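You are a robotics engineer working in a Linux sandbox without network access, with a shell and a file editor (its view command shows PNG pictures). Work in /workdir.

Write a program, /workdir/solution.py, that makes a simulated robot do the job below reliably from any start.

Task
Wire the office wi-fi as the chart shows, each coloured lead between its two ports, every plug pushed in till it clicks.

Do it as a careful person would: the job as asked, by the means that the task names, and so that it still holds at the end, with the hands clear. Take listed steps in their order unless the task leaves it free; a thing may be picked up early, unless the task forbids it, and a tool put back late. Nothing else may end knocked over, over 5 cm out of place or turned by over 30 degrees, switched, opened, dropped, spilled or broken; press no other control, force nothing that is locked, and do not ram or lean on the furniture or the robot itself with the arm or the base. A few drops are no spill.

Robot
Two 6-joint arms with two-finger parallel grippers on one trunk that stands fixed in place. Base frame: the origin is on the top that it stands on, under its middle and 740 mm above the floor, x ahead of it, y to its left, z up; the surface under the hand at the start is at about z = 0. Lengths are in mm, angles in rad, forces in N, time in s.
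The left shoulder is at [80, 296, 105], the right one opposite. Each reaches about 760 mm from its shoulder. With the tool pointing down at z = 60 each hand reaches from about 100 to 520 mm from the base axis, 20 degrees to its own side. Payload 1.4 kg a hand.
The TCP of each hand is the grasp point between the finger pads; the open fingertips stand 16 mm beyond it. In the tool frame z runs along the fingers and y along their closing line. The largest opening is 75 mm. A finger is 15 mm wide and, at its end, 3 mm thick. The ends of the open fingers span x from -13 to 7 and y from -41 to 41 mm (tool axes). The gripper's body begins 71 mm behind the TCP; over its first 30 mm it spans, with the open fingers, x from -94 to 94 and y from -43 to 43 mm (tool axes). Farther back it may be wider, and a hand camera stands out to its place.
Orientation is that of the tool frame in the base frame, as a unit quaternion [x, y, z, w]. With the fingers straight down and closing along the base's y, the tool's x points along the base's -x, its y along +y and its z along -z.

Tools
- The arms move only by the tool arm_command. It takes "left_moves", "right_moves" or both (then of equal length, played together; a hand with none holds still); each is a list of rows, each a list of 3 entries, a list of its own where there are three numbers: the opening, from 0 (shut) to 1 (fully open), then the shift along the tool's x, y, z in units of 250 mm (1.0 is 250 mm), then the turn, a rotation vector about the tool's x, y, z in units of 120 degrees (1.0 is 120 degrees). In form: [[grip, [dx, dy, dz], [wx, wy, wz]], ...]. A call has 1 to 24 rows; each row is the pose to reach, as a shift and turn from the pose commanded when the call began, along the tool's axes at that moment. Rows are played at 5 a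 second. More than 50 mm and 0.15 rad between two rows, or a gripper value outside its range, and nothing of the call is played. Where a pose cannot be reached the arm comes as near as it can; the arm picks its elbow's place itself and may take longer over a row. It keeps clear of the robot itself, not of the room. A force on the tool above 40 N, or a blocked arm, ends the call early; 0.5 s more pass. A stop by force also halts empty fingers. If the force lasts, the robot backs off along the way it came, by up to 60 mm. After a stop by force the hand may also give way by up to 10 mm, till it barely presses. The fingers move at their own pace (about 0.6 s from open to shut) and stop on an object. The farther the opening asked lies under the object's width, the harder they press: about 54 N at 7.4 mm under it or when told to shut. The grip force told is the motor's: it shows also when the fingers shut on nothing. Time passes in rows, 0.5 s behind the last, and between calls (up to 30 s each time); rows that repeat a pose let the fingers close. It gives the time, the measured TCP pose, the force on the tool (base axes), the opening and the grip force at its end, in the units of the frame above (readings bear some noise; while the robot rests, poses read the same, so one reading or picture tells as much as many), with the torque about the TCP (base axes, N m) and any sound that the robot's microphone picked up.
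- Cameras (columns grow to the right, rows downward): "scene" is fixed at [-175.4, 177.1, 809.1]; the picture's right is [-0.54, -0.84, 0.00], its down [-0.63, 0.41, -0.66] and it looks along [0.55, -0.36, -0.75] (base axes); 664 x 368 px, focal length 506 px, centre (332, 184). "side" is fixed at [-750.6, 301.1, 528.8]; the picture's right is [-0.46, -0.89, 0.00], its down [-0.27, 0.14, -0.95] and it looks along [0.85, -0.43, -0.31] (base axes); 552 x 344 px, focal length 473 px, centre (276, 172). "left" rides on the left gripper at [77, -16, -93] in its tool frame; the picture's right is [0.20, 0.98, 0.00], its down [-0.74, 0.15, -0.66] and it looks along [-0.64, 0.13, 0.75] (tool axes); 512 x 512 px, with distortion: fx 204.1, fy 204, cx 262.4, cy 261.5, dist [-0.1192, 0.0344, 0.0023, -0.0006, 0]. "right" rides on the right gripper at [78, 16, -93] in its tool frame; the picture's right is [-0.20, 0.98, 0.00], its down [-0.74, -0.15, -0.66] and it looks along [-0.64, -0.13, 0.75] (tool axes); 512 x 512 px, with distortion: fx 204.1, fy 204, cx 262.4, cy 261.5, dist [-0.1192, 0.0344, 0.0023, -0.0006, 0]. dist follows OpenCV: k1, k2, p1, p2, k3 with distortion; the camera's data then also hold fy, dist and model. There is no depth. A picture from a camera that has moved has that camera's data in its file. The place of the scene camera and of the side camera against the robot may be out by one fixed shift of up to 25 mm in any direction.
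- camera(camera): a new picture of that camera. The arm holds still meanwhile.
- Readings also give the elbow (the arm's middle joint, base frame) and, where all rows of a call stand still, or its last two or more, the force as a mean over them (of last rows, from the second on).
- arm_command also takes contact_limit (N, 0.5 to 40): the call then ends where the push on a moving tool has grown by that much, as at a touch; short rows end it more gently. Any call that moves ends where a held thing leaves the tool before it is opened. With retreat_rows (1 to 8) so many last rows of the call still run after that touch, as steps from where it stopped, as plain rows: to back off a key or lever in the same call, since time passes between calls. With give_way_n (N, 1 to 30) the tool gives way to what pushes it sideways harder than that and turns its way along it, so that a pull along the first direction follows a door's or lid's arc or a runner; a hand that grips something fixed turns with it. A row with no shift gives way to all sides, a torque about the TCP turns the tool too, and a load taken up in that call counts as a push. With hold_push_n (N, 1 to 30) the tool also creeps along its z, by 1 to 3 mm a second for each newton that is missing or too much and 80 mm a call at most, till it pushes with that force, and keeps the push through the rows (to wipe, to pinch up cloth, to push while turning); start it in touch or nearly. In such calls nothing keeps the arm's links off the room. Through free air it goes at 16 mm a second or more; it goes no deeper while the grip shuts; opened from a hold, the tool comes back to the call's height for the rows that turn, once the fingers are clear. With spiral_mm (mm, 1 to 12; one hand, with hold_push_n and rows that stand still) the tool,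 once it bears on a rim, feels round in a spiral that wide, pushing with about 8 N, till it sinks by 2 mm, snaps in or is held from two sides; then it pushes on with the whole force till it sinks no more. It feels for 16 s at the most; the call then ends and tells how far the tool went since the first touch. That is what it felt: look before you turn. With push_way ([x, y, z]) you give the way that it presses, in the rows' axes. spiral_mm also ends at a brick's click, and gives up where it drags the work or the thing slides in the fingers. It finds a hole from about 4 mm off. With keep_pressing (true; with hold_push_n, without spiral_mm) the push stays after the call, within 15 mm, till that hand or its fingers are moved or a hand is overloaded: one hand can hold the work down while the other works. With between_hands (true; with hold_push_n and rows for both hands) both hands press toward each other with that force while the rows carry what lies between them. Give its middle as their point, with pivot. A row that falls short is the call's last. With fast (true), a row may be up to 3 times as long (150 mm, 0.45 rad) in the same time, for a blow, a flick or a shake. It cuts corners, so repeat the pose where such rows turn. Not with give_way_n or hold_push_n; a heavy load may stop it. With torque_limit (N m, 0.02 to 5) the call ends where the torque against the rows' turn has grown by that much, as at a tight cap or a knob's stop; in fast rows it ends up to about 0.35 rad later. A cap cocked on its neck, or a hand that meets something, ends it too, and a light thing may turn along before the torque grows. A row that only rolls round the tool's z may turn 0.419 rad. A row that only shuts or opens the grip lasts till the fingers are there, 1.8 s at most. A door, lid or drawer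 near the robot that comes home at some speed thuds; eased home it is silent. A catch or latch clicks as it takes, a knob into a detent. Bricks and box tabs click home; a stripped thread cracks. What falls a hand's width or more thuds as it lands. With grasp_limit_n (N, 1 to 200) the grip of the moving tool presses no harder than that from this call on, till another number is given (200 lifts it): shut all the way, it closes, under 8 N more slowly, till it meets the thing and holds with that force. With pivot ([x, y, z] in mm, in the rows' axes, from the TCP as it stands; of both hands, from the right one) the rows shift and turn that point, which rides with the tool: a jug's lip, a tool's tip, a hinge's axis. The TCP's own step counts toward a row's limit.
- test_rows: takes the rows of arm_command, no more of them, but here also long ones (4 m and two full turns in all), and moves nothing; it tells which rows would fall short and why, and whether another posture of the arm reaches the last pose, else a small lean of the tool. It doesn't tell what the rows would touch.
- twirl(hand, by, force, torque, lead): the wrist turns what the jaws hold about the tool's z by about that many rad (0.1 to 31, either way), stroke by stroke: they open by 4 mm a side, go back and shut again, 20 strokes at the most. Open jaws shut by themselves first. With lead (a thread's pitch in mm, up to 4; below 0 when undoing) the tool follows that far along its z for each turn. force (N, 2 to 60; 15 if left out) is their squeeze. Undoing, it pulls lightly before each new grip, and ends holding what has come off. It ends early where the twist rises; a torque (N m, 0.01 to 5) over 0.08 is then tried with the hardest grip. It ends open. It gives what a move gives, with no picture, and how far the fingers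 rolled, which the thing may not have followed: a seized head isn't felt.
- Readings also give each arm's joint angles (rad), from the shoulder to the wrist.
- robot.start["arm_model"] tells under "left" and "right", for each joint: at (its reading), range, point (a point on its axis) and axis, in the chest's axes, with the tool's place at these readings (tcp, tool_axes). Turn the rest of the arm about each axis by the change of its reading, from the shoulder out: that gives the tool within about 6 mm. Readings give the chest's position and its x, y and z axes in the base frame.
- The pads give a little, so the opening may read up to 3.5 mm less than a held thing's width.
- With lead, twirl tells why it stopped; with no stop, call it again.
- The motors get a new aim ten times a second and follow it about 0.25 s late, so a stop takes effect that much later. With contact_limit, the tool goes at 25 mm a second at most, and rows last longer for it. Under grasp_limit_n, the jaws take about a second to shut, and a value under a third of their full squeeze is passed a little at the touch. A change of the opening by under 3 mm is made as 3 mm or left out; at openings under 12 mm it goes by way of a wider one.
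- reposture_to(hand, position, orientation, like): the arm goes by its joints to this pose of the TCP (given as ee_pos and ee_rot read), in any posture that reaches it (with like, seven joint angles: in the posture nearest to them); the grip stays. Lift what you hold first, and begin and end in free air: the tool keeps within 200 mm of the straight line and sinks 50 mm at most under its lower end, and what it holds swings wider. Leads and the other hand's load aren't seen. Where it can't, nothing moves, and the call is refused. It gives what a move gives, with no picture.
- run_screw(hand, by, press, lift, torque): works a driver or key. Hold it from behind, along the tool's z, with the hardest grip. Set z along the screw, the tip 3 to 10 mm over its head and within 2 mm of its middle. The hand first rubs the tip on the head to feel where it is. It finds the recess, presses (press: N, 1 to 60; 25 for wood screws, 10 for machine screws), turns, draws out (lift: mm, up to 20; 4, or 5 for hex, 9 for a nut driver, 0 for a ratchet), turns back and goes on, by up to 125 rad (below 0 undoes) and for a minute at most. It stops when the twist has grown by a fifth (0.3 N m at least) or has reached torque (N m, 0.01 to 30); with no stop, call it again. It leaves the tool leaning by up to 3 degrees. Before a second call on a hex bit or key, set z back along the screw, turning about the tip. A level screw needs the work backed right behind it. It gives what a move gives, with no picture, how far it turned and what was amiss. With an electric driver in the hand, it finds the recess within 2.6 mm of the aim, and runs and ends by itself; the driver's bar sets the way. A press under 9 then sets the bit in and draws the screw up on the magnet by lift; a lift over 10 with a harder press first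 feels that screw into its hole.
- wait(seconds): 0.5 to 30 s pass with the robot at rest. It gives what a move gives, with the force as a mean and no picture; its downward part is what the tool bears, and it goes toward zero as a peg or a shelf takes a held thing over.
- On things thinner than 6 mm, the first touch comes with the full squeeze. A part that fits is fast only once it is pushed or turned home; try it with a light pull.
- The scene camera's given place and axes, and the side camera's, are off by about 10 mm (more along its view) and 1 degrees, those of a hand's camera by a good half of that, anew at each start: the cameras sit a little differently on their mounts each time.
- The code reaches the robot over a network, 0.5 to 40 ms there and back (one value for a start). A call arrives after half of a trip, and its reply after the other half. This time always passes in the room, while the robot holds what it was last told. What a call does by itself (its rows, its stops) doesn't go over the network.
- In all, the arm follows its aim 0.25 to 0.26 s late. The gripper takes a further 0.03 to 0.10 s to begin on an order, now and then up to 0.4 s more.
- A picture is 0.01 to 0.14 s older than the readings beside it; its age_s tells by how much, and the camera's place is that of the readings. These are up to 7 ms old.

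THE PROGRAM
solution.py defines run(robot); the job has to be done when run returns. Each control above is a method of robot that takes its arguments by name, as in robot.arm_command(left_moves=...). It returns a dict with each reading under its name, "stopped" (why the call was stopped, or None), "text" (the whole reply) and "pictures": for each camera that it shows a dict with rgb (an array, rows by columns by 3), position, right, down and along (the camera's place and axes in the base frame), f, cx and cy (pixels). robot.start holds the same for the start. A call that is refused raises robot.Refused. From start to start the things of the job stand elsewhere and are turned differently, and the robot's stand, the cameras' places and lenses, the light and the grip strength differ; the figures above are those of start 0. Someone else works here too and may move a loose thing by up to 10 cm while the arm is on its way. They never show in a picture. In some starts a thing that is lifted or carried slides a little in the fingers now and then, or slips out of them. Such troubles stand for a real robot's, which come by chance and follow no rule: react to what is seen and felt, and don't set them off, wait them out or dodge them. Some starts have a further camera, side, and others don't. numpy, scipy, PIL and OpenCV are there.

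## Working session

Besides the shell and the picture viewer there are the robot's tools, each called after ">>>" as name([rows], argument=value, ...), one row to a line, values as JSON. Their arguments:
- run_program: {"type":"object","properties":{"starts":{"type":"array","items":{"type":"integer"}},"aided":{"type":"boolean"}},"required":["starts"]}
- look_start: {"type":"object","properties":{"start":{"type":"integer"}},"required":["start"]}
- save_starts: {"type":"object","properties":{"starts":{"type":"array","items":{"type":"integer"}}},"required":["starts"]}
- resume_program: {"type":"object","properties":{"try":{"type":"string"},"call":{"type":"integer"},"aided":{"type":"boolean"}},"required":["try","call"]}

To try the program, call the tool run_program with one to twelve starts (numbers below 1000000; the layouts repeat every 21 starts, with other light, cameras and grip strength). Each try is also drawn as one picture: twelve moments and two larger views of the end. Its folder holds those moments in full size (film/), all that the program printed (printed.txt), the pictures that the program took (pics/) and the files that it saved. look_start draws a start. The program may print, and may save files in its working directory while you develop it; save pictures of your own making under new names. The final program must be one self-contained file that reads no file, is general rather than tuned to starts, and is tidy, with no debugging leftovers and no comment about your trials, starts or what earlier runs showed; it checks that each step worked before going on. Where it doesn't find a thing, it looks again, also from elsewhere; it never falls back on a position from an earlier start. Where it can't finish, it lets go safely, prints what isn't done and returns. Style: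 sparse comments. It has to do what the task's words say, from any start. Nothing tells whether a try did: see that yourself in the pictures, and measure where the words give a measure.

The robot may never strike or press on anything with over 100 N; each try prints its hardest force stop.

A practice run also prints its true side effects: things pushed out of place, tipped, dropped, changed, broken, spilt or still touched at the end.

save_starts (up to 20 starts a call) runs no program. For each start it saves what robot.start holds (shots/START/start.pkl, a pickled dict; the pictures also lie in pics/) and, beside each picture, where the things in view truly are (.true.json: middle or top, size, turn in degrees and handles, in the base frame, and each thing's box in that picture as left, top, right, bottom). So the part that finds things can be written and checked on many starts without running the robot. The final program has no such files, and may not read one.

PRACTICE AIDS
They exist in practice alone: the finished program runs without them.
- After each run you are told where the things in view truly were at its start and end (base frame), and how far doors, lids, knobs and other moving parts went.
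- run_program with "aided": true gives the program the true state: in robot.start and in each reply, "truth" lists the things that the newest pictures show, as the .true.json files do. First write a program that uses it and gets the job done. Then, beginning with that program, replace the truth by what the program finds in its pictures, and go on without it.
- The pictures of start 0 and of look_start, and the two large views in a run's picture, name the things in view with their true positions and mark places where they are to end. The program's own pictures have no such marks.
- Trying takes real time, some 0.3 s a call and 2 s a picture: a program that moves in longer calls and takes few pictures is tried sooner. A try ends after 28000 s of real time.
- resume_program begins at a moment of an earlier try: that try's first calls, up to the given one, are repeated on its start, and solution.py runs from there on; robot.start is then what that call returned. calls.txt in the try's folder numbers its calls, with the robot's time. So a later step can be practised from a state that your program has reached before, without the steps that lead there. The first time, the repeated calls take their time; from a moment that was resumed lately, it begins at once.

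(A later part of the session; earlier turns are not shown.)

View /workdir/view/m0.png

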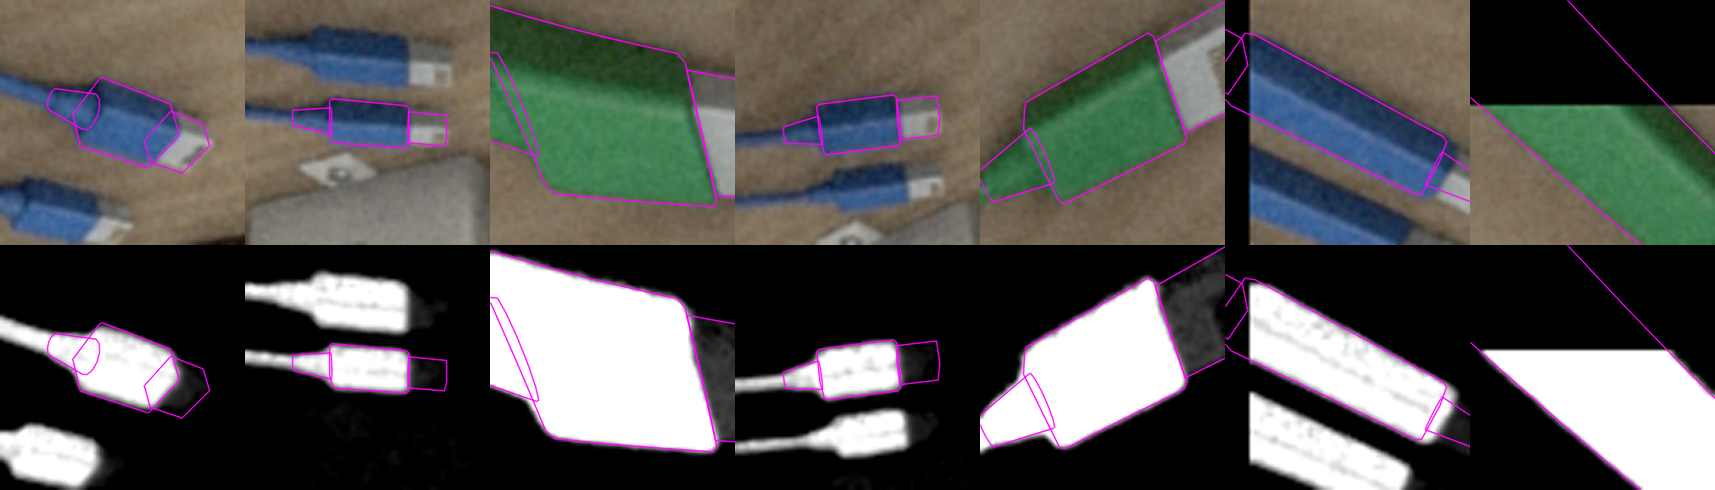

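```bash
cd /workdir; ls -la . src tools runs view 2>/dev/null | head -120; wc -l src/*.py tools/*.py
```

```text
.:
total 44
drwxr-xr-x  9 agent agent 4096 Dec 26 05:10 .
drwxr-xr-x 22 root  root  4096 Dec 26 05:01 ..
drwxr-xr-x  2 agent agent 4096 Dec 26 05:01 pics
drwxr-xr-x  7 agent agent 4096 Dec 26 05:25 runs
drwxr-xr-x 42 agent agent 4096 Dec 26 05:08 shots
-rw-r--r--  1 agent agent 5427 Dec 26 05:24 solution.py
drwxr-xr-x  2 agent agent 4096 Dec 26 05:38 src
drwxr-xr-x  3 agent agent 4096 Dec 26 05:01 start0
drwxr-xr-x  2 agent agent 4096 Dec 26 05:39 tools
drwxr-xr-x  2 agent agent 4096 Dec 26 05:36 view

runs:
total 28
drwxr-xr-x 7 agent agent 4096 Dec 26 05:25 .
drwxr-xr-x 9 agent agent 4096 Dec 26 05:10 ..
drwxr-xr-x 4 agent agent 4096 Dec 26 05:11 003_start0
drwxr-xr-x 4 agent agent 4096 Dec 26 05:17 004_start0
drwxr-xr-x 4 agent agent 4096 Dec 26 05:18 004_start12
drwxr-xr-x 4 agent agent 4096 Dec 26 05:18 004_start19
drwxr-xr-x 4 agent agent 4096 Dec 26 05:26 005_start0

src:
total 60
drwxr-xr-x 2 agent agent 4096 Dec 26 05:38 .
drwxr-xr-x 9 agent agent 4096 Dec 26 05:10 ..
-rw-r--r-- 1 agent agent 3919 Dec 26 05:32 a_geom.py
-rw-r--r-- 1 agent agent 5689 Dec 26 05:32 b_cam.py
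-rw-r--r-- 1 agent agent 8605 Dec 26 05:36 c_row.py
-rw-r--r-- 1 agent agent 7584 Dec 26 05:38 d_calib.py
-rw-r--r-- 1 agent agent 7845 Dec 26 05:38 e_plug.py
-rw-r--r-- 1 agent agent 1558 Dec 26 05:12 kin.py
-rw-r--r-- 1 agent agent 1008 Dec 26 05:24 x1.py
-rw-r--r-- 1 agent agent 2861 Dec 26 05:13 x_base.py

tools:
total 76
drwxr-xr-x 2 agent agent 4096 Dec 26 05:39 .
drwxr-xr-x 9 agent agent 4096 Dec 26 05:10 ..
-rw-r--r-- 1 agent agent 1471 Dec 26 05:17 com.py
-rw-r--r-- 1 agent agent 3697 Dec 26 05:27 fing.py
-rw-r--r-- 1 agent agent 1583 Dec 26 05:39 lib.py
-rw-r--r-- 1 agent agent  751 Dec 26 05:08 mont.py
-rw-r--r-- 1 agent agent 1772 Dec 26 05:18 ortho.py
-rw-r--r-- 1 agent agent 1650 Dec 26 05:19 ortho2.py
-rw-r--r-- 1 agent agent 2397 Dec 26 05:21 ortho3.py
-rw-r--r-- 1 agent agent  706 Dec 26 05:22 ortho4.py
-rw-r--r-- 1 agent agent 4124 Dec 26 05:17 sfm.py
-rw-r--r-- 1 agent agent 1389 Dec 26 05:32 t_acq.py
-rw-r--r-- 1 agent agent  837 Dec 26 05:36 t_cal.py
-rw-r--r-- 1 agent agent 1099 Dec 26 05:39 t_desk.py
-rw-r--r-- 1 agent agent 1149 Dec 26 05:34 t_model.py
-rw-r--r-- 1 agent agent 4224 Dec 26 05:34 t_model2.py
-rw-r--r-- 1 agent agent  915 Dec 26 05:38 t_plug.py

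view:
total 460024
drwxr-xr-x 2 agent agent      4096 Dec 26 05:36 .
drwxr-xr-x 9 agent agent      4096 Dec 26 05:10 ..
-rw-r--r-- 1 agent agent  66345357 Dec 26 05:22 PP.pkl
-rw-r--r-- 1 agent agent 131939198 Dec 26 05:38 cal_004_start0.pkl
-rw-r--r-- 1 agent agent 131939969 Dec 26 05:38 cal_004_start12.pkl
-rw-r--r-- 1 agent agent 131940020 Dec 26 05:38 cal_004_start19.pkl
-rw-r--r-- 1 agent agent    628860 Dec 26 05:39 m0.png
-rw-r--r-- 1 agent agent   3643257 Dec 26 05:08 m1.png
-rw-r--r-- 1 agent agent   3447818 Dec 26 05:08 m2.png
-rw-r--r-- 1 agent agent      2854 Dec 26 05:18 mask.png
-rw-r--r-- 1 agent agent   1151267 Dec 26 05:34 obs.pkl
  127 src/a_geom.py
  122 src/b_cam.py
  159 src/c_row.py
  152 src/d_calib.py
  151 src/e_plug.py
   29 src/kin.py
   21 src/x1.py
   51 src/x_base.py
   23 tools/com.py
   50 tools/fing.py
   22 tools/lib.py
   13 tools/mont.py
   24 tools/ortho.py
   26 tools/ortho2.py
   36 tools/ortho3.py
   10 tools/ortho4.py
   69 tools/sfm.py
   22 tools/t_acq.py
   10 tools/t_cal.py
   18 tools/t_desk.py
   18 tools/t_model.py
   63 tools/t_model2.py
   16 tools/t_plug.py
 1232 total
```

```bash
cd /workdir; cat src/a_geom.py src/b_cam.py
```

```text
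"""Wires the office wi-fi with the right arm and its hand camera.

Lengths are in mm. The desk frame has its origin under the middle of the router's front:
x runs along the row of boxes, y into their fronts, z up.
"""
import cv2
import numpy as np
from scipy.ndimage import map_coordinates
from scipy.spatial.transform import Rotation

inv = np.linalg.inv
norm = np.linalg.norm


# ---------------------------------------------------------------- geometry

def rotm(v):
    return cv2.Rodrigues(np.asarray(v, float))[0]


def rotv(R):
    return Rotation.from_matrix(R).as_rotvec()


def frame(R=None, p=(0, 0, 0)):
    T = np.eye(4)
    if R is not None:
        T[:3, :3] = R
    T[:3, 3] = p
    return T


def shift(*p):
    return frame(None, p)


def se3(v):
    return frame(rotm(v[3:6]), v[:3])


def log6(T):
    return np.r_[T[:3, 3], rotv(T[:3, :3])]


def apply(T, P):
    return np.asarray(P, float) @ T[:3, :3].T + T[:3, 3]


def heading(p, yaw, pitch=0.0, roll=0.0):
    """A frame at p whose x points along yaw and pitch degrees below the level."""
    return frame(Rotation.from_euler('ZYX', [yaw, pitch, roll], degrees=True).as_matrix(), p)


def tool_pose(p, yaw, lean):
    """Fingers down, leaning by so many degrees so that they point toward yaw."""
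    return heading(p, yaw, 180.0 - lean)


def yaw_of(T):
    return np.degrees(np.arctan2(T[1, 0], T[0, 0]))


def wrap(a):
    return (a + 180.0) % 360.0 - 180.0


def between(A, B, u):
    return A @ se3(log6(inv(A) @ B) * u)


def cuboid(x0, x1, half_y, half_z):
    return np.array([[x, y, z] for x in (x0, x1) for y in (-half_y, half_y) for z in (-half_z, half_z)], float)


class Chain:
    """The arm's nominal kinematics in the base frame."""

    def __init__(self, start):
        model = start['arm_model']['right']
        chest = frame(np.array(start['chest axes']).T, start['chest position'])
        self.used = [i for i, a in enumerate(model['axis']) if norm(a) > 0.5]
        self.zero = np.array(model['at'])[self.used]
        self.range = np.array(model['range'])[self.used]
        self.points = apply(chest, np.array(model['point'])[self.used])
        axes = np.array(model['axis'])[self.used] @ chest[:3, :3].T
        self.axes = axes / norm(axes, axis=1)[:, None]
        self.tool = chest @ frame(Rotation.from_matrix(np.array(model['tool_axes']).T).as_matrix(), model['tcp'])

    def links(self, q):
        A, points, axes = np.eye(4), np.empty((6, 3)), np.empty((6, 3))
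        for i in range(6):
            points[i], axes[i] = A[:3, :3] @ self.points[i] + A[:3, 3], A[:3, :3] @ self.axes[i]
            R = rotm(self.axes[i] * (q[i] - self.zero[i]))
            A = A @ frame(R, self.points[i] - R @ self.points[i])
        return A @ self.tool, points, axes

    def fk(self, q):
        return self.links(q)[0]

    def ik(self, T, q):
        q = np.array(q, float)
        for _ in range(40):
            M, points, axes = self.links(q)
            e = np.r_[T[:3, 3] - M[:3, 3], 200 * rotv(T[:3, :3] @ M[:3, :3].T)]
            if norm(e) < 0.05:
                return q
            J = np.vstack([np.cross(axes, M[:3, 3] - points).T, 200 * axes.T])
            step = np.linalg.solve(J.T @ J + 25 * np.eye(6), J.T @ e)
            q += step * min(1.0, 0.5 / np.abs(step).max())
        return None

    def seed(self, T):
        """Joint angles near those of the elbow-up posture that reaches T."""
        def azimuth(p):
            return np.arctan2(*(p - self.points[0])[1::-1])

        q = self.zero.copy()
        q[0] += (azimuth(T[:3, 3]) - azimuth(self.tool[:3, 3])) * self.axes[0, 2]
        turn = self.fk(q)[:3, :3].T @ T[:3, :3]
        spin = np.arctan2(turn[1, 0] - turn[0, 1], turn[0, 0] + turn[1, 1])
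        q[5] += spin * np.sign(self.axes[5] @ self.tool[:3, 2])
        return q

    def margin(self, q):
        return np.minimum(q - self.range[:, 0], self.range[:, 1] - q).min()


# ---------------------------------------------------------------- camera and fingers

# Corners of a finger in the tool frame; y counts outward from its pad.
FINGER = np.array([[7.8, 24.6, -62.1], [6.0, 24.3, -51.0], [5.8, 7.5, -10.6], [5.6, 2.7, 16.5],
                   [5.5, 0, 16.5], [-6.9, 0, 16.7], [-37.4, 0, -23.3], [-80, 0, -62], [8, 0, -64]])
FINGER_EDGES = [(0, 1, 4), (1, 2, 14), (2, 3, 6), (3, 4, 1), (4, 5, 2), (5, 6, 16)]


def finger(side, width):
    return np.c_[FINGER[:, 0], side * (width / 2 + FINGER[:, 1]), FINGER[:, 2]]


class Lens:
    def __init__(self, picture):
        self.f = np.array([picture['f'], picture.get('fy', picture['f'])])
        self.c = np.array([picture['cx'], picture['cy']]) - 0.5
        self.dist = np.array(picture.get('dist', [0] * 5), float)
        self.h, self.w = picture['rgb'].shape[:2]
        K = np.array([[self.f[0], 0, self.c[0]], [0, self.f[1], self.c[1]], [0, 0, 1]])
        grid = np.stack(np.meshgrid(np.arange(self.w), np.arange(self.h)), -1).astype(float)
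        flat = cv2.undistortPointsIter(grid.reshape(-1, 1, 2), K, self.dist, None, None, (3, 30, 1e-6))
        self.rays = np.dstack([flat.reshape(self.h, self.w, 2), np.ones((self.h, self.w))])

    def project(self, P, C):
        c = (np.asarray(P, float) - C[:3, 3]) @ C[:3, :3]
        depth = np.maximum(c[..., 2], 0.2 * norm(c, axis=-1) + 1e-6)
        x, y = c[..., 0] / depth, c[..., 1] / depth
        k1, k2, p1, p2, k3 = self.dist
        r2 = x * x + y * y
        g = 1 + r2 * (k1 + r2 * (k2 + r2 * k3))
        return np.stack([x * g + 2 * p1 * x * y + p2 * (r2 + 2 * x * x),
                         y * g + p1 * (r2 + 2 * y * y) + 2 * p2 * x * y], -1) * self.f + self.c

    def inside(self, uv, border=0):
        return ((uv >= border) & (uv <= np.array([self.w, self.h]) - 1 - border)).all(-1)

    def outline(self, P, C):
        """The picture of a convex body, as a polygon."""
        c = (P - C[:3, 3]) @ C[:3, :3]
        order = cv2.convexHull((c[:, :2] / np.maximum(c[:, 2:], 1)).astype(np.float32), returnPoints=False)[:, 0]
        A, B = P[order], P[np.roll(order, -1)]
        u = np.linspace(0, 1, 5, endpoint=False)[None, :, None]
        return self.project((A[:, None] * (1 - u) + B[:, None] * u).reshape(-1, 3), C)

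    def fill(self, bodies, C):
        mask = np.zeros((self.h, self.w), np.uint8)
        for P in bodies:
            cv2.fillPoly(mask, [np.round(np.clip(self.outline(P, C), -2000, 2000) * 16).astype(np.int32)], 1, shift=4)
        return mask


def sample(image, uv):
    uv = uv.astype(np.float32)
    if uv.ndim == 2:
        return cv2.remap(image, uv[None, :, 0], uv[None, :, 1], cv2.INTER_LINEAR)[0]
    return cv2.remap(image, uv[..., 0], uv[..., 1], cv2.INTER_LINEAR)


def grow(mask, r):
    return cv2.dilate(mask.astype(np.uint8), cv2.getStructuringElement(cv2.MORPH_ELLIPSE, (2 * r + 1,) * 2))


def hand_mask(lens, mount, width):
    bodies = [finger(-1, width), finger(1, width), cuboid(-90, 10, 50 + width / 6, 12) - [0, 0, 75],
              cuboid(-80, -5, 36, 45) - [0, 0, 125]]
    return lens.fill(bodies, mount)


def find_edges(image, at, normals, reach):
    """Offsets along the normals of the steepest rise of the image, and the size of that rise."""
    steps = np.arange(-reach - 1, reach + 1.01, 0.25)
    X = at[:, None] + steps[None, :, None] * normals[:, None]
    profile = map_coordinates(image, [X[..., 1], X[..., 0]], order=1, mode='nearest')
    rise = profile[:, 8:] - profile[:, :-8]
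    k, i = np.clip(rise.argmax(1), 1, rise.shape[1] - 2), np.arange(len(at))
    a, b, c = rise[i, k - 1], rise[i, k], rise[i, k + 1]
    return steps[k + 4] + 0.25 * np.clip((a - c) / (2 * (a - 2 * b + c) - 1e-9), -1, 1), b


def jacobian(f, n, steps=(0.01, 0.01, 0.01, 1e-4, 1e-4, 1e-4)):
    f0 = f(np.zeros(n))
    return f0, np.stack([(f(np.eye(n)[i] * steps[i]) - f0) / steps[i] for i in range(n)], -1)


MOUNT_SPREAD = np.array([4.0, 4.0, 7.0, 0.008, 0.008, 0.008])


def fit_mount(lens, nominal, greys, width):
    """The camera's true place in the tool frame, from the fingers' outline; also its information matrix."""
    image = cv2.GaussianBlur(np.percentile(greys, 75, axis=0), (0, 0), 0.7)
    points, along = [], []
    for side in (-1, 1):
        Q = finger(side, width)
        for a, b, n in FINGER_EDGES[side < 0:]:
            points += [Q[a] + (Q[b] - Q[a]) * (k + 1) / (n + 1) for k in range(n)]
            along += [(Q[b] - Q[a]) * -side * 0.01] * n
    points, along = np.array(points), np.array(along)

    def outline(v):
        at = lens.project(points, nominal @ se3(v))
        d = lens.project(points + along, nominal @ se3(v)) - at
        return at, np.c_[d[:, 1], -d[:, 0]] / norm(d, axis=1)[:, None]

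    def contrast(v):
        at, normals = outline(v)
        return np.minimum(sample(soft, at + 2 * normals) - sample(soft, at - 2 * normals), 0.4).sum()

    soft = cv2.GaussianBlur(np.log(image + 15).astype(np.float32), (0, 0), 1.5)
    v = max((np.array([x, y, z, 0, 0, 0.0]) for x in range(-12, 13, 2) for y in range(-12, 13, 2)
             for z in range(-18, 19, 6)), key=contrast)
    for reach in (6, 4, 3, 2, 2, 2):
        at, normals = outline(v)
        offset, rise = find_edges(image, at, normals, reach)
        target = at + offset[:, None] * normals
        for _ in range(3):
            r, J = jacobian(lambda d: ((outline(v + d)[0] - target) * normals).sum(1), 6)
            w = (rise > 8) / ((0.15 * reach) ** 2 + r * r)
            H = J.T @ (J * w[:, None])
            v -= np.linalg.solve(H + np.diag(MOUNT_SPREAD ** -2), J.T @ (w * r) + v / MOUNT_SPREAD ** 2)
    return v, H / 2 + np.diag(MOUNT_SPREAD ** -2)
```

```bash
cd /workdir; cat src/c_row.py src/d_calib.py
```

```text
# ---------------------------------------------------------------- the row of boxes

PORT_Z = 35.0
# name: (x, label, height of its letters, light letters, round)
PORTS = {
    'power unit 12 V OUT': (-320, '12 V OUT', 7.1, True, True),
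    'fibre modem LAN': (-200, 'LAN', 11.7, False, False),
    'router 12 V IN': (-81, '12 V IN', 8.95, True, True),
    'router WAN': (-27, 'WAN', 11.7, True, False),
    'router LAN 1': (27, 'LAN 1', 10.4, True, False),
    'router LAN 2': (81, 'LAN 2', 10.3, True, False),
    'access point LAN': (200, 'LAN', 11.7, False, False),
    'print server LAN': (330, 'LAN', 11.7, False, False),
}
CHART = {
    'red': ('power unit 12 V OUT', 'router 12 V IN'),
    'yellow': ('fibre modem LAN', 'router WAN'),
    'blue': ('router LAN 1', 'access point LAN'),
    'green': ('router LAN 2', 'print server LAN'),
}
# middle, half width, depth, height
BOXES = [(-320, 35, 85, 66), (-200, 55, 85, 66), (0, 115, 105, 68), (200, 55, 85, 66), (330, 45, 75, 66)]


def arc(x, y, rx, ry, a0, a1):
    return [(x + rx * np.cos(a), y + ry * np.sin(a)) for a in np.radians(np.linspace(a0, a1, 14))]


# Bold capitals 688 high: advance, and strokes as (thickness, path).
GLYPHS = {
    ' ': (278, []),
    'L': (611, [(144, [(139, -99), (139, 787)]), (111, [(139, 55), (530, 55)])]),
    'A': (722, [(138, [(60, -99), (361, 740), (662, -99)]), (108, [(200, 230), (520, 230)])]),
    'N': (722, [(128, [(131, -99), (131, 787)]), (128, [(591, -99), (591, 787)]), (140, [(150, 688), (570, 0)])]),
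    'W': (944, [(140, [(50, 787), (265, 0), (473, 688), (680, 0), (895, 787)])]),
    'V': (667, [(140, [(45, 787), (334, 0), (622, 787)])]),
    'I': (278, [(144, [(139, -99), (139, 787)])]),
    'O': (778, [(132, arc(389, 344, 280, 290, 0, 360))]),
    'U': (722, [(136, [(132, 787)] + arc(359, 260, 227, 205, 180, 360) + [(586, 787)])]),
    'T': (611, [(144, [(305, -99), (305, 640)]), (111, [(60, 633), (550, 633)])]),
    'E': (667, [(144, [(139, -99), (139, 787)])] + [(111, [(139, y), (560, y)]) for y in (55, 347, 633)]),
    'R': (722, [(144, [(139, -99), (139, 787)]), (150, [(400, 290), (670, -99)]),
                (120, [(139, 630)] + arc(400, 473, 185, 157, 90, -90) + [(139, 316)])]),
    '1': (556, [(138, [(302, 50), (302, 787)]), (102, [(110, 51), (480, 51)]), (100, [(110, 575), (260, 660)])]),
    '2': (556, [(120, arc(275, 490, 165, 145, 170, -35) + [(105, 100), (100, 55), (460, 55)])]),
}
DECAL_RES = 0.25


class Decal:
    """A printed mark on a box: a picture of it in the x-y plane of its frame."""

    def __init__(self, name, pose, image):
        self.name, self.pose, self.image = name, pose, image.astype(np.float32)
        self.half = np.array(image.shape[::-1]) * DECAL_RES / 2
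        self.corners = apply(pose, np.c_[np.array([[-1, -1], [1, -1], [1, 1], [-1, 1]]) * self.half, np.zeros(4)])


def lettering(text, height):
    canvas, x = np.zeros((86, 130 * len(text)), np.uint8), 0
    for letter in text:
        advance, strokes = GLYPHS[letter]
        for thickness, path in strokes:
            cv2.polylines(canvas, [np.int32(np.array(path) * 2 + [2 * x, 0])], False, 255, round(thickness / 8), shift=4)
        x += advance
    used = np.nonzero(canvas.any(0))[0]
    k = height / 86 / DECAL_RES
    ink = cv2.resize(canvas[:, used[0]:used[-1] + 1], None, fx=k, fy=k, interpolation=cv2.INTER_AREA)
    return np.pad(ink / 255.0, 12)


def socket_mark(is_round, rimmed):
    y, x = np.abs(np.mgrid[-37:38, -45:46] * DECAL_RES)
    outside = np.hypot(x, y) - 3.1 if is_round else np.maximum(x - 6.6, y - 4.6)
    if rimmed:
        return np.clip((0.6 - np.abs(outside - 0.5)) / DECAL_RES, 0, 1)
    return np.clip(outside / DECAL_RES + 0.5, 0, 1) - 1


def make_decals():
    decals = [Decal('router', shift(0.3, 22.2, 68.4), lettering('ROUTER', 16))]
    for name, (x, text, height, light, is_round) in PORTS.items():
        label = heading((x - 0.1 - 0.65 * (text == 'WAN'), 0, PORT_Z + 19.0), 0, 0, 90)
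        decals.append(Decal('label', label, lettering(text, height) * (1 if light else -1)))
        decals.append(Decal(name, heading((x, -0.9, PORT_Z), 0, 0, 90), socket_mark(is_round, name.startswith('router'))))
    return decals


def match_decal(lens, grey, clear, C, decal, reach):
    """Where a decal shows near its expected place: a point on it, that point's pixel and the match's quality."""
    eye = inv(decal.pose) @ C
    corners = lens.project(decal.corners, C)
    if eye[2, 3] < 15 or not lens.inside(corners.mean(0), 4):
        return None
    edges = np.array([corners[1] - corners[0], corners[3] - corners[0]]).T / (2 * decal.half)
    if np.linalg.svd(edges)[1][1] < 0.33:
        return None
    x0, y0 = np.maximum(np.floor(corners.min(0)).astype(int), 0)
    x1, y1 = np.minimum(np.ceil(corners.max(0)).astype(int) + 1, [lens.w, lens.h])
    rays = cv2.resize(lens.rays[y0:y1, x0:x1], None, fx=3, fy=3, interpolation=cv2.INTER_LINEAR) @ eye[:3, :3].T
    spot = eye[:2, 3] + rays[..., :2] * (eye[2, 3] / np.maximum(-rays[..., 2:], 1e-3))
    uv = (spot + decal.half) / DECAL_RES - 0.5
    model = cv2.resize(cv2.GaussianBlur(sample(decal.image, uv), (0, 0), 2.0), (x1 - x0, y1 - y0), interpolation=cv2.INTER_AREA)
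    spot = spot[1::3, 1::3]
    window = (np.abs(spot) < decal.half).all(-1).astype(np.float32)
    energy = np.abs(model) * window * clear[y0:y1, x0:x1]
    if energy.sum() < 0.4 * np.abs(decal.image).sum() * DECAL_RES ** 2 * abs(np.linalg.det(edges)):
        return None
    region = np.s_[y0:y1 + 2 * reach, x0:x1 + 2 * reach]
    image, valid = np.pad(grey, reach)[region], np.pad(clear, reach)[region].astype(np.float32)
    image = (image - image.mean()) * valid

    def corr(a, b):
        return cv2.matchTemplate(a, b, cv2.TM_CCORR).astype(float)

    n = np.maximum(corr(valid, window), 1)
    si, sm = corr(image, window), corr(valid, model * window)
    spread = np.maximum(corr(image * image, window) - si * si / n, n) * np.maximum(corr(valid, model * model * window) - sm * sm / n, 1e-3)
    score = (corr(image, model * window) - si * sm / n) / np.sqrt(spread) * (n > 0.35 * window.sum())
    j, i = np.unravel_index(score.argmax(), score.shape)
    if score[j, i] < 0.6 or not (0 < i < 2 * reach and 0 < j < 2 * reach):
        return None
    s = score[j - 1:j + 2, i - 1:i + 2]
    cross = (s[2, 2] + s[0, 0] - s[0, 2] - s[2, 0]) / 4
    curve = np.array([[s[1, 0] + s[1, 2] - 2 * s[1, 1], cross], [cross, s[0, 1] + s[2, 1] - 2 * s[1, 1]]])
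    fine = -np.linalg.solve(curve - 1e-4 * np.eye(2), [(s[1, 2] - s[1, 0]) / 2, (s[2, 1] - s[0, 1]) / 2])
    point = apply(decal.pose, np.r_[(spot * energy[..., None]).sum((0, 1)) / energy.sum(), 0])
    return point, lens.project(point, C) + [i - reach, j - reach] + np.clip(fine, -1, 1), score[j, i]


def find_router(lens, grey, C, decals):
    """Searches a picture for the router's front: the score and the desk frame in the frame of C."""
    res, model = 1.25, np.zeros((144, 880), np.float32)
    for d in decals:
        if abs(d.pose[0, 3]) < 100 and d.name != 'router':
            h, w = d.image.shape
            x, y = round((d.pose[0, 3] + 110) / DECAL_RES - w / 2), round((d.pose[2, 3] - 28) / DECAL_RES - h / 2)
            part = model[max(y, 0):y + h, x:x + w]
            part += d.image[max(-y, 0):][:len(part)] * (1 if d.name == 'label' else 0.5)
    model = cv2.GaussianBlur(cv2.resize(model, None, fx=DECAL_RES / res, fy=DECAL_RES / res, interpolation=cv2.INTER_AREA), (0, 0), 1.3)
    image = np.log(grey + 20)
    x, z = np.meshgrid(np.arange(-330, 330, res), np.arange(-15, 110, res))
    grain = np.random.default_rng(0).normal(0, 0.03, x.shape).astype(np.float32)
    facing = np.degrees(np.arctan2(C[1, 2], C[0, 2]))

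    def attempt(distance, yaw, roll):
        plane = heading((*C[:2, 3], 0), facing - 90 + yaw) @ shift(0, distance, 0) @ heading((0, 0, 0), 0, roll)
        flat = sample(image, lens.project(apply(plane, np.dstack([x, 0 * x, z])), C))
        _, score, _, (i, j) = cv2.minMaxLoc(cv2.matchTemplate(cv2.GaussianBlur(flat, (0, 0), 0.9) + grain, model, cv2.TM_CCOEFF_NORMED))
        return score, plane @ shift(x[0, i] - res / 2 + 110, 0, z[j, 0] - res / 2 - 28), (distance, yaw, roll)

    tries = [attempt(d, yaw, roll) for d in np.geomspace(110, 380, 22) for yaw in range(-18, 25, 7) for roll in (-2, 2)]
    best = max(tries, key=lambda t: t[0])
    for step in (1.0, 1.0, 0.5, 0.5):
        for axis in np.diag([best[2][0] * 0.025, 3.0, 1.5]) * step:
            best = max([best] + [attempt(*(best[2] + axis * sign)) for sign in (-1, 1)], key=lambda t: t[0])
    return best[:2]


# ---------------------------------------------------------------- where the hand truly is

PLAY = np.array([2.9, 0.7, 0.5, 0.6, 1.8, 1.2]) * 1e-3
OFFSET, SLACK, SAG, LENGTH, MOUNT = np.s_[6:12], np.s_[12:18], np.s_[18:24], np.s_[24:39], np.s_[39:45]
PICTURE_SPREAD = np.array([0.2, 0.2, 0.2, 0.001, 0.001, 0.001])
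PIXEL_NOISE = 0.15


class View:
    """A picture of the hand camera, with the arm's state when it was taken."""

    def __init__(self, picture, q, slack, width):
        self.rgb = np.asarray(picture['rgb']).astype(np.float32)
        self.grey = self.rgb.mean(2)
        axes = np.array([picture['right'], picture['down'], picture['along']], float).T
        self.read = frame(Rotation.from_matrix(axes).as_matrix(), picture['position'])
        self.q, self.slack, self.width = q, slack.copy(), width
        self.points, self.pixels = np.zeros((0, 3)), np.zeros((0, 2))
        self.C = self.tool = self.hand = None
        self.tints = {}


class Calibration:
    """The errors of the arm's readings (base, joint offsets, play, sag, links, camera), fitted to the boxes' labels."""

    def __init__(self, chain, lens, nominal):
        self.chain, self.lens, self.nominal = chain, lens, nominal
        self.decals, self.views, self.base = make_decals(), [], np.eye(4)
        self.mean, spread = np.zeros(45), np.ones(45)
        spread[:6] = 60, 60, 15, 0.03, 0.03, 0.2
        spread[OFFSET] = 1e-4, 0.02, 0.02, 0.025, 0.025, 0.03
        self.mean[SLACK], spread[SLACK] = PLAY, PLAY * 0.25
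        self.mean[SAG], spread[SAG] = (0, 7e-4, 9e-4, 0.007, 0.025, 0), (1e-5, 4e-4, 8e-4, 0.003, 0.006, 1e-5)
        spread[LENGTH] = 0.8
        self.information = np.diag(spread ** -2.0)
        self.theta = self.mean.copy()

    def set_mount(self, v, information):
        self.mean[MOUNT] = self.theta[MOUNT] = v
        self.information[MOUNT, MOUNT] = information

    @property
    def mount(self):
        return self.nominal @ se3(self.theta[MOUNT])

    def effects(self, q, slack):
        """Maps from the parameters to the joints' errors and to the shift that the links' errors cause."""
        T, p, axes = self.chain.links(q)
        masses = [(1.2, (p[1] + p[2]) / 2, 2), (0.9, (p[2] + p[3]) / 2, 3), (0.4, p[3], 3), (0.4, p[4], 5),
                  (0.7, apply(T, (-44, 0, -100)), 6)]
        levers = np.array([sum(m * (c - p[i]) for m, c, link in masses if link > i) for i in range(6)])
        torque = (np.cross(levers, (0, 0, -9.81e-3)) * axes).sum(1)
        joints, links = np.zeros((6, 45)), np.zeros((3, 45))
        joints[:, OFFSET], joints[:, SLACK], joints[:, SAG] = np.eye(6), -np.diag(slack), np.diag(torque)
        across = np.cross(axes[:5], [axes[1], p[2] - p[1], p[3] - p[2], axes[4], axes[5]])
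        across /= norm(across, axis=1)[:, None]
        links[:, LENGTH] = np.vstack([axes[:5], across, np.cross(axes[:5], across)]).T
        return inv(T), joints, links

    def correction(self, q, slack):
        """What turns a read pose into the true one in the desk frame."""
        undo, joints, links = self.effects(q, slack)
        return se3(self.theta) @ self.base @ shift(*links @ self.theta) @ self.chain.fk(q + joints @ self.theta) @ undo

    def predict(self, view):
        return self.correction(view.q, view.slack) @ view.read @ se3(self.theta[MOUNT])

    def sensitivity(self, view, C):
        _, joints, links = self.effects(view.q, view.slack)
        _, p, axes = self.chain.links(view.q + joints @ self.theta)
        B, R = se3(self.theta) @ self.base, C[:3, :3]
        p, axes = apply(B, p), axes @ B[:3, :3].T
        A = np.hstack([np.cross(axes, C[:3, 3] - p) @ R, axes @ R]).T @ joints
        A[:3] += R.T @ B[:3, :3] @ links
        A[:3, :3] = A[3:, 3:6] = R.T
        A[:3, 3:6] = (np.cross(np.eye(3), C[:3, 3]) @ R).T
        A[:, MOUNT] = np.eye(6)
        return A

    def observe(self, view, C, reach, hidden=None):
        clear = 1 - grow(view.hand if hidden is None else view.hand | hidden, 2)
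        found = [m for m in (match_decal(self.lens, view.grey, clear, C, d, reach) for d in self.decals) if m]
        view.points = np.array([m[0] for m in found]).reshape(-1, 3)
        view.pixels = np.array([m[1] for m in found]).reshape(-1, 2)

    def settle(self, view, spread=PICTURE_SPREAD, tolerance=2.0):
        """Fits one picture's own pose; returns the pull of its marks on the predicted pose."""
        C, e = self.predict(view), np.zeros(6)
        pull, H = np.zeros(6), np.zeros((6, 6))
        if len(view.points):
            r, J = jacobian(lambda v: (self.lens.project(view.points, C @ se3(v)) - view.pixels).ravel(), 6)
            for scale in tolerance * np.array([16, 6, 2, 1, 1]):
                miss = ((r + J @ e).reshape(-1, 2) ** 2).sum(1) / (scale * PIXEL_NOISE) ** 2
                w = np.repeat(1 / (1 + miss), 2) / PIXEL_NOISE ** 2
                H, g = J.T @ (J * w[:, None]), J.T @ (w * r)
                e = -np.linalg.solve(H + np.diag(spread ** -2.0), g)
            view.misfit = norm((r + J @ e).reshape(-1, 2), axis=1)
            share = inv(np.eye(6) + H * spread ** 2)
            pull, H = share @ g, share @ H
        view.C = C @ se3(e)
        view.tool = view.C @ inv(self.mount)
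        return C, pull, H

    def fit(self, rounds=2, tolerance=2.0):
        for _ in range(rounds):
            H, g = self.information.copy(), self.information @ (self.theta - self.mean)
            for view in self.views:
                C, pull, h = self.settle(view, tolerance=tolerance)
                A = self.sensitivity(view, C)
                H, g = H + A.T @ h @ A, g + A.T @ pull
            self.theta -= np.linalg.solve(H, g)
        for view in self.views:
            self.settle(view, tolerance=tolerance)

    def acquire(self, views):
        """Finds the row in the pictures and fits everything to it; false if the row isn't in them."""
        self.views = list(views)
        v, information = fit_mount(self.lens, self.nominal, [view.grey for view in views], np.median([view.width for view in views]))
        self.set_mount(v, information)
        for view in views:
            view.hand = hand_mask(self.lens, self.mount, view.width)
        starts = sorted(((find_router(self.lens, view.grey, view.read @ se3(v), self.decals), view) for view in views[1:-1]),
                        key=lambda s: -s[0][0])
        for (score, desk), first in starts:
            if score < 0.6:
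                break
            self.base = inv(heading((*desk[:2, 3], 0), yaw_of(desk)))
            self.theta, self.views = self.mean.copy(), [first]
            self.observe(first, inv(desk) @ first.read @ se3(v), 8)
            self.fit(4, 30)
            for view in sorted(views, key=lambda other: norm(other.read[:3, 3] - first.read[:3, 3])):
                self.observe(view, self.predict(view), 16)
                self.views += [view] * (view is not first)
                self.fit(2, 30)
                self.fit(2, 6)
            for reach in (6, 3):
                for view in views:
                    self.observe(view, view.C, reach)
                self.fit(3)
            if sum((view.misfit < 0.5).sum() for view in views if len(view.points)) >= 5 * len(views):
                return True
        return False

    def add(self, view, hidden=None):
        view.hand = hand_mask(self.lens, self.mount, view.width)
        self.observe(view, self.predict(view), 6, hidden)
        self.settle(view, PICTURE_SPREAD * 4)
        self.observe(view, view.C, 3, hidden)
        self.views.append(view)
        self.fit(1)
```

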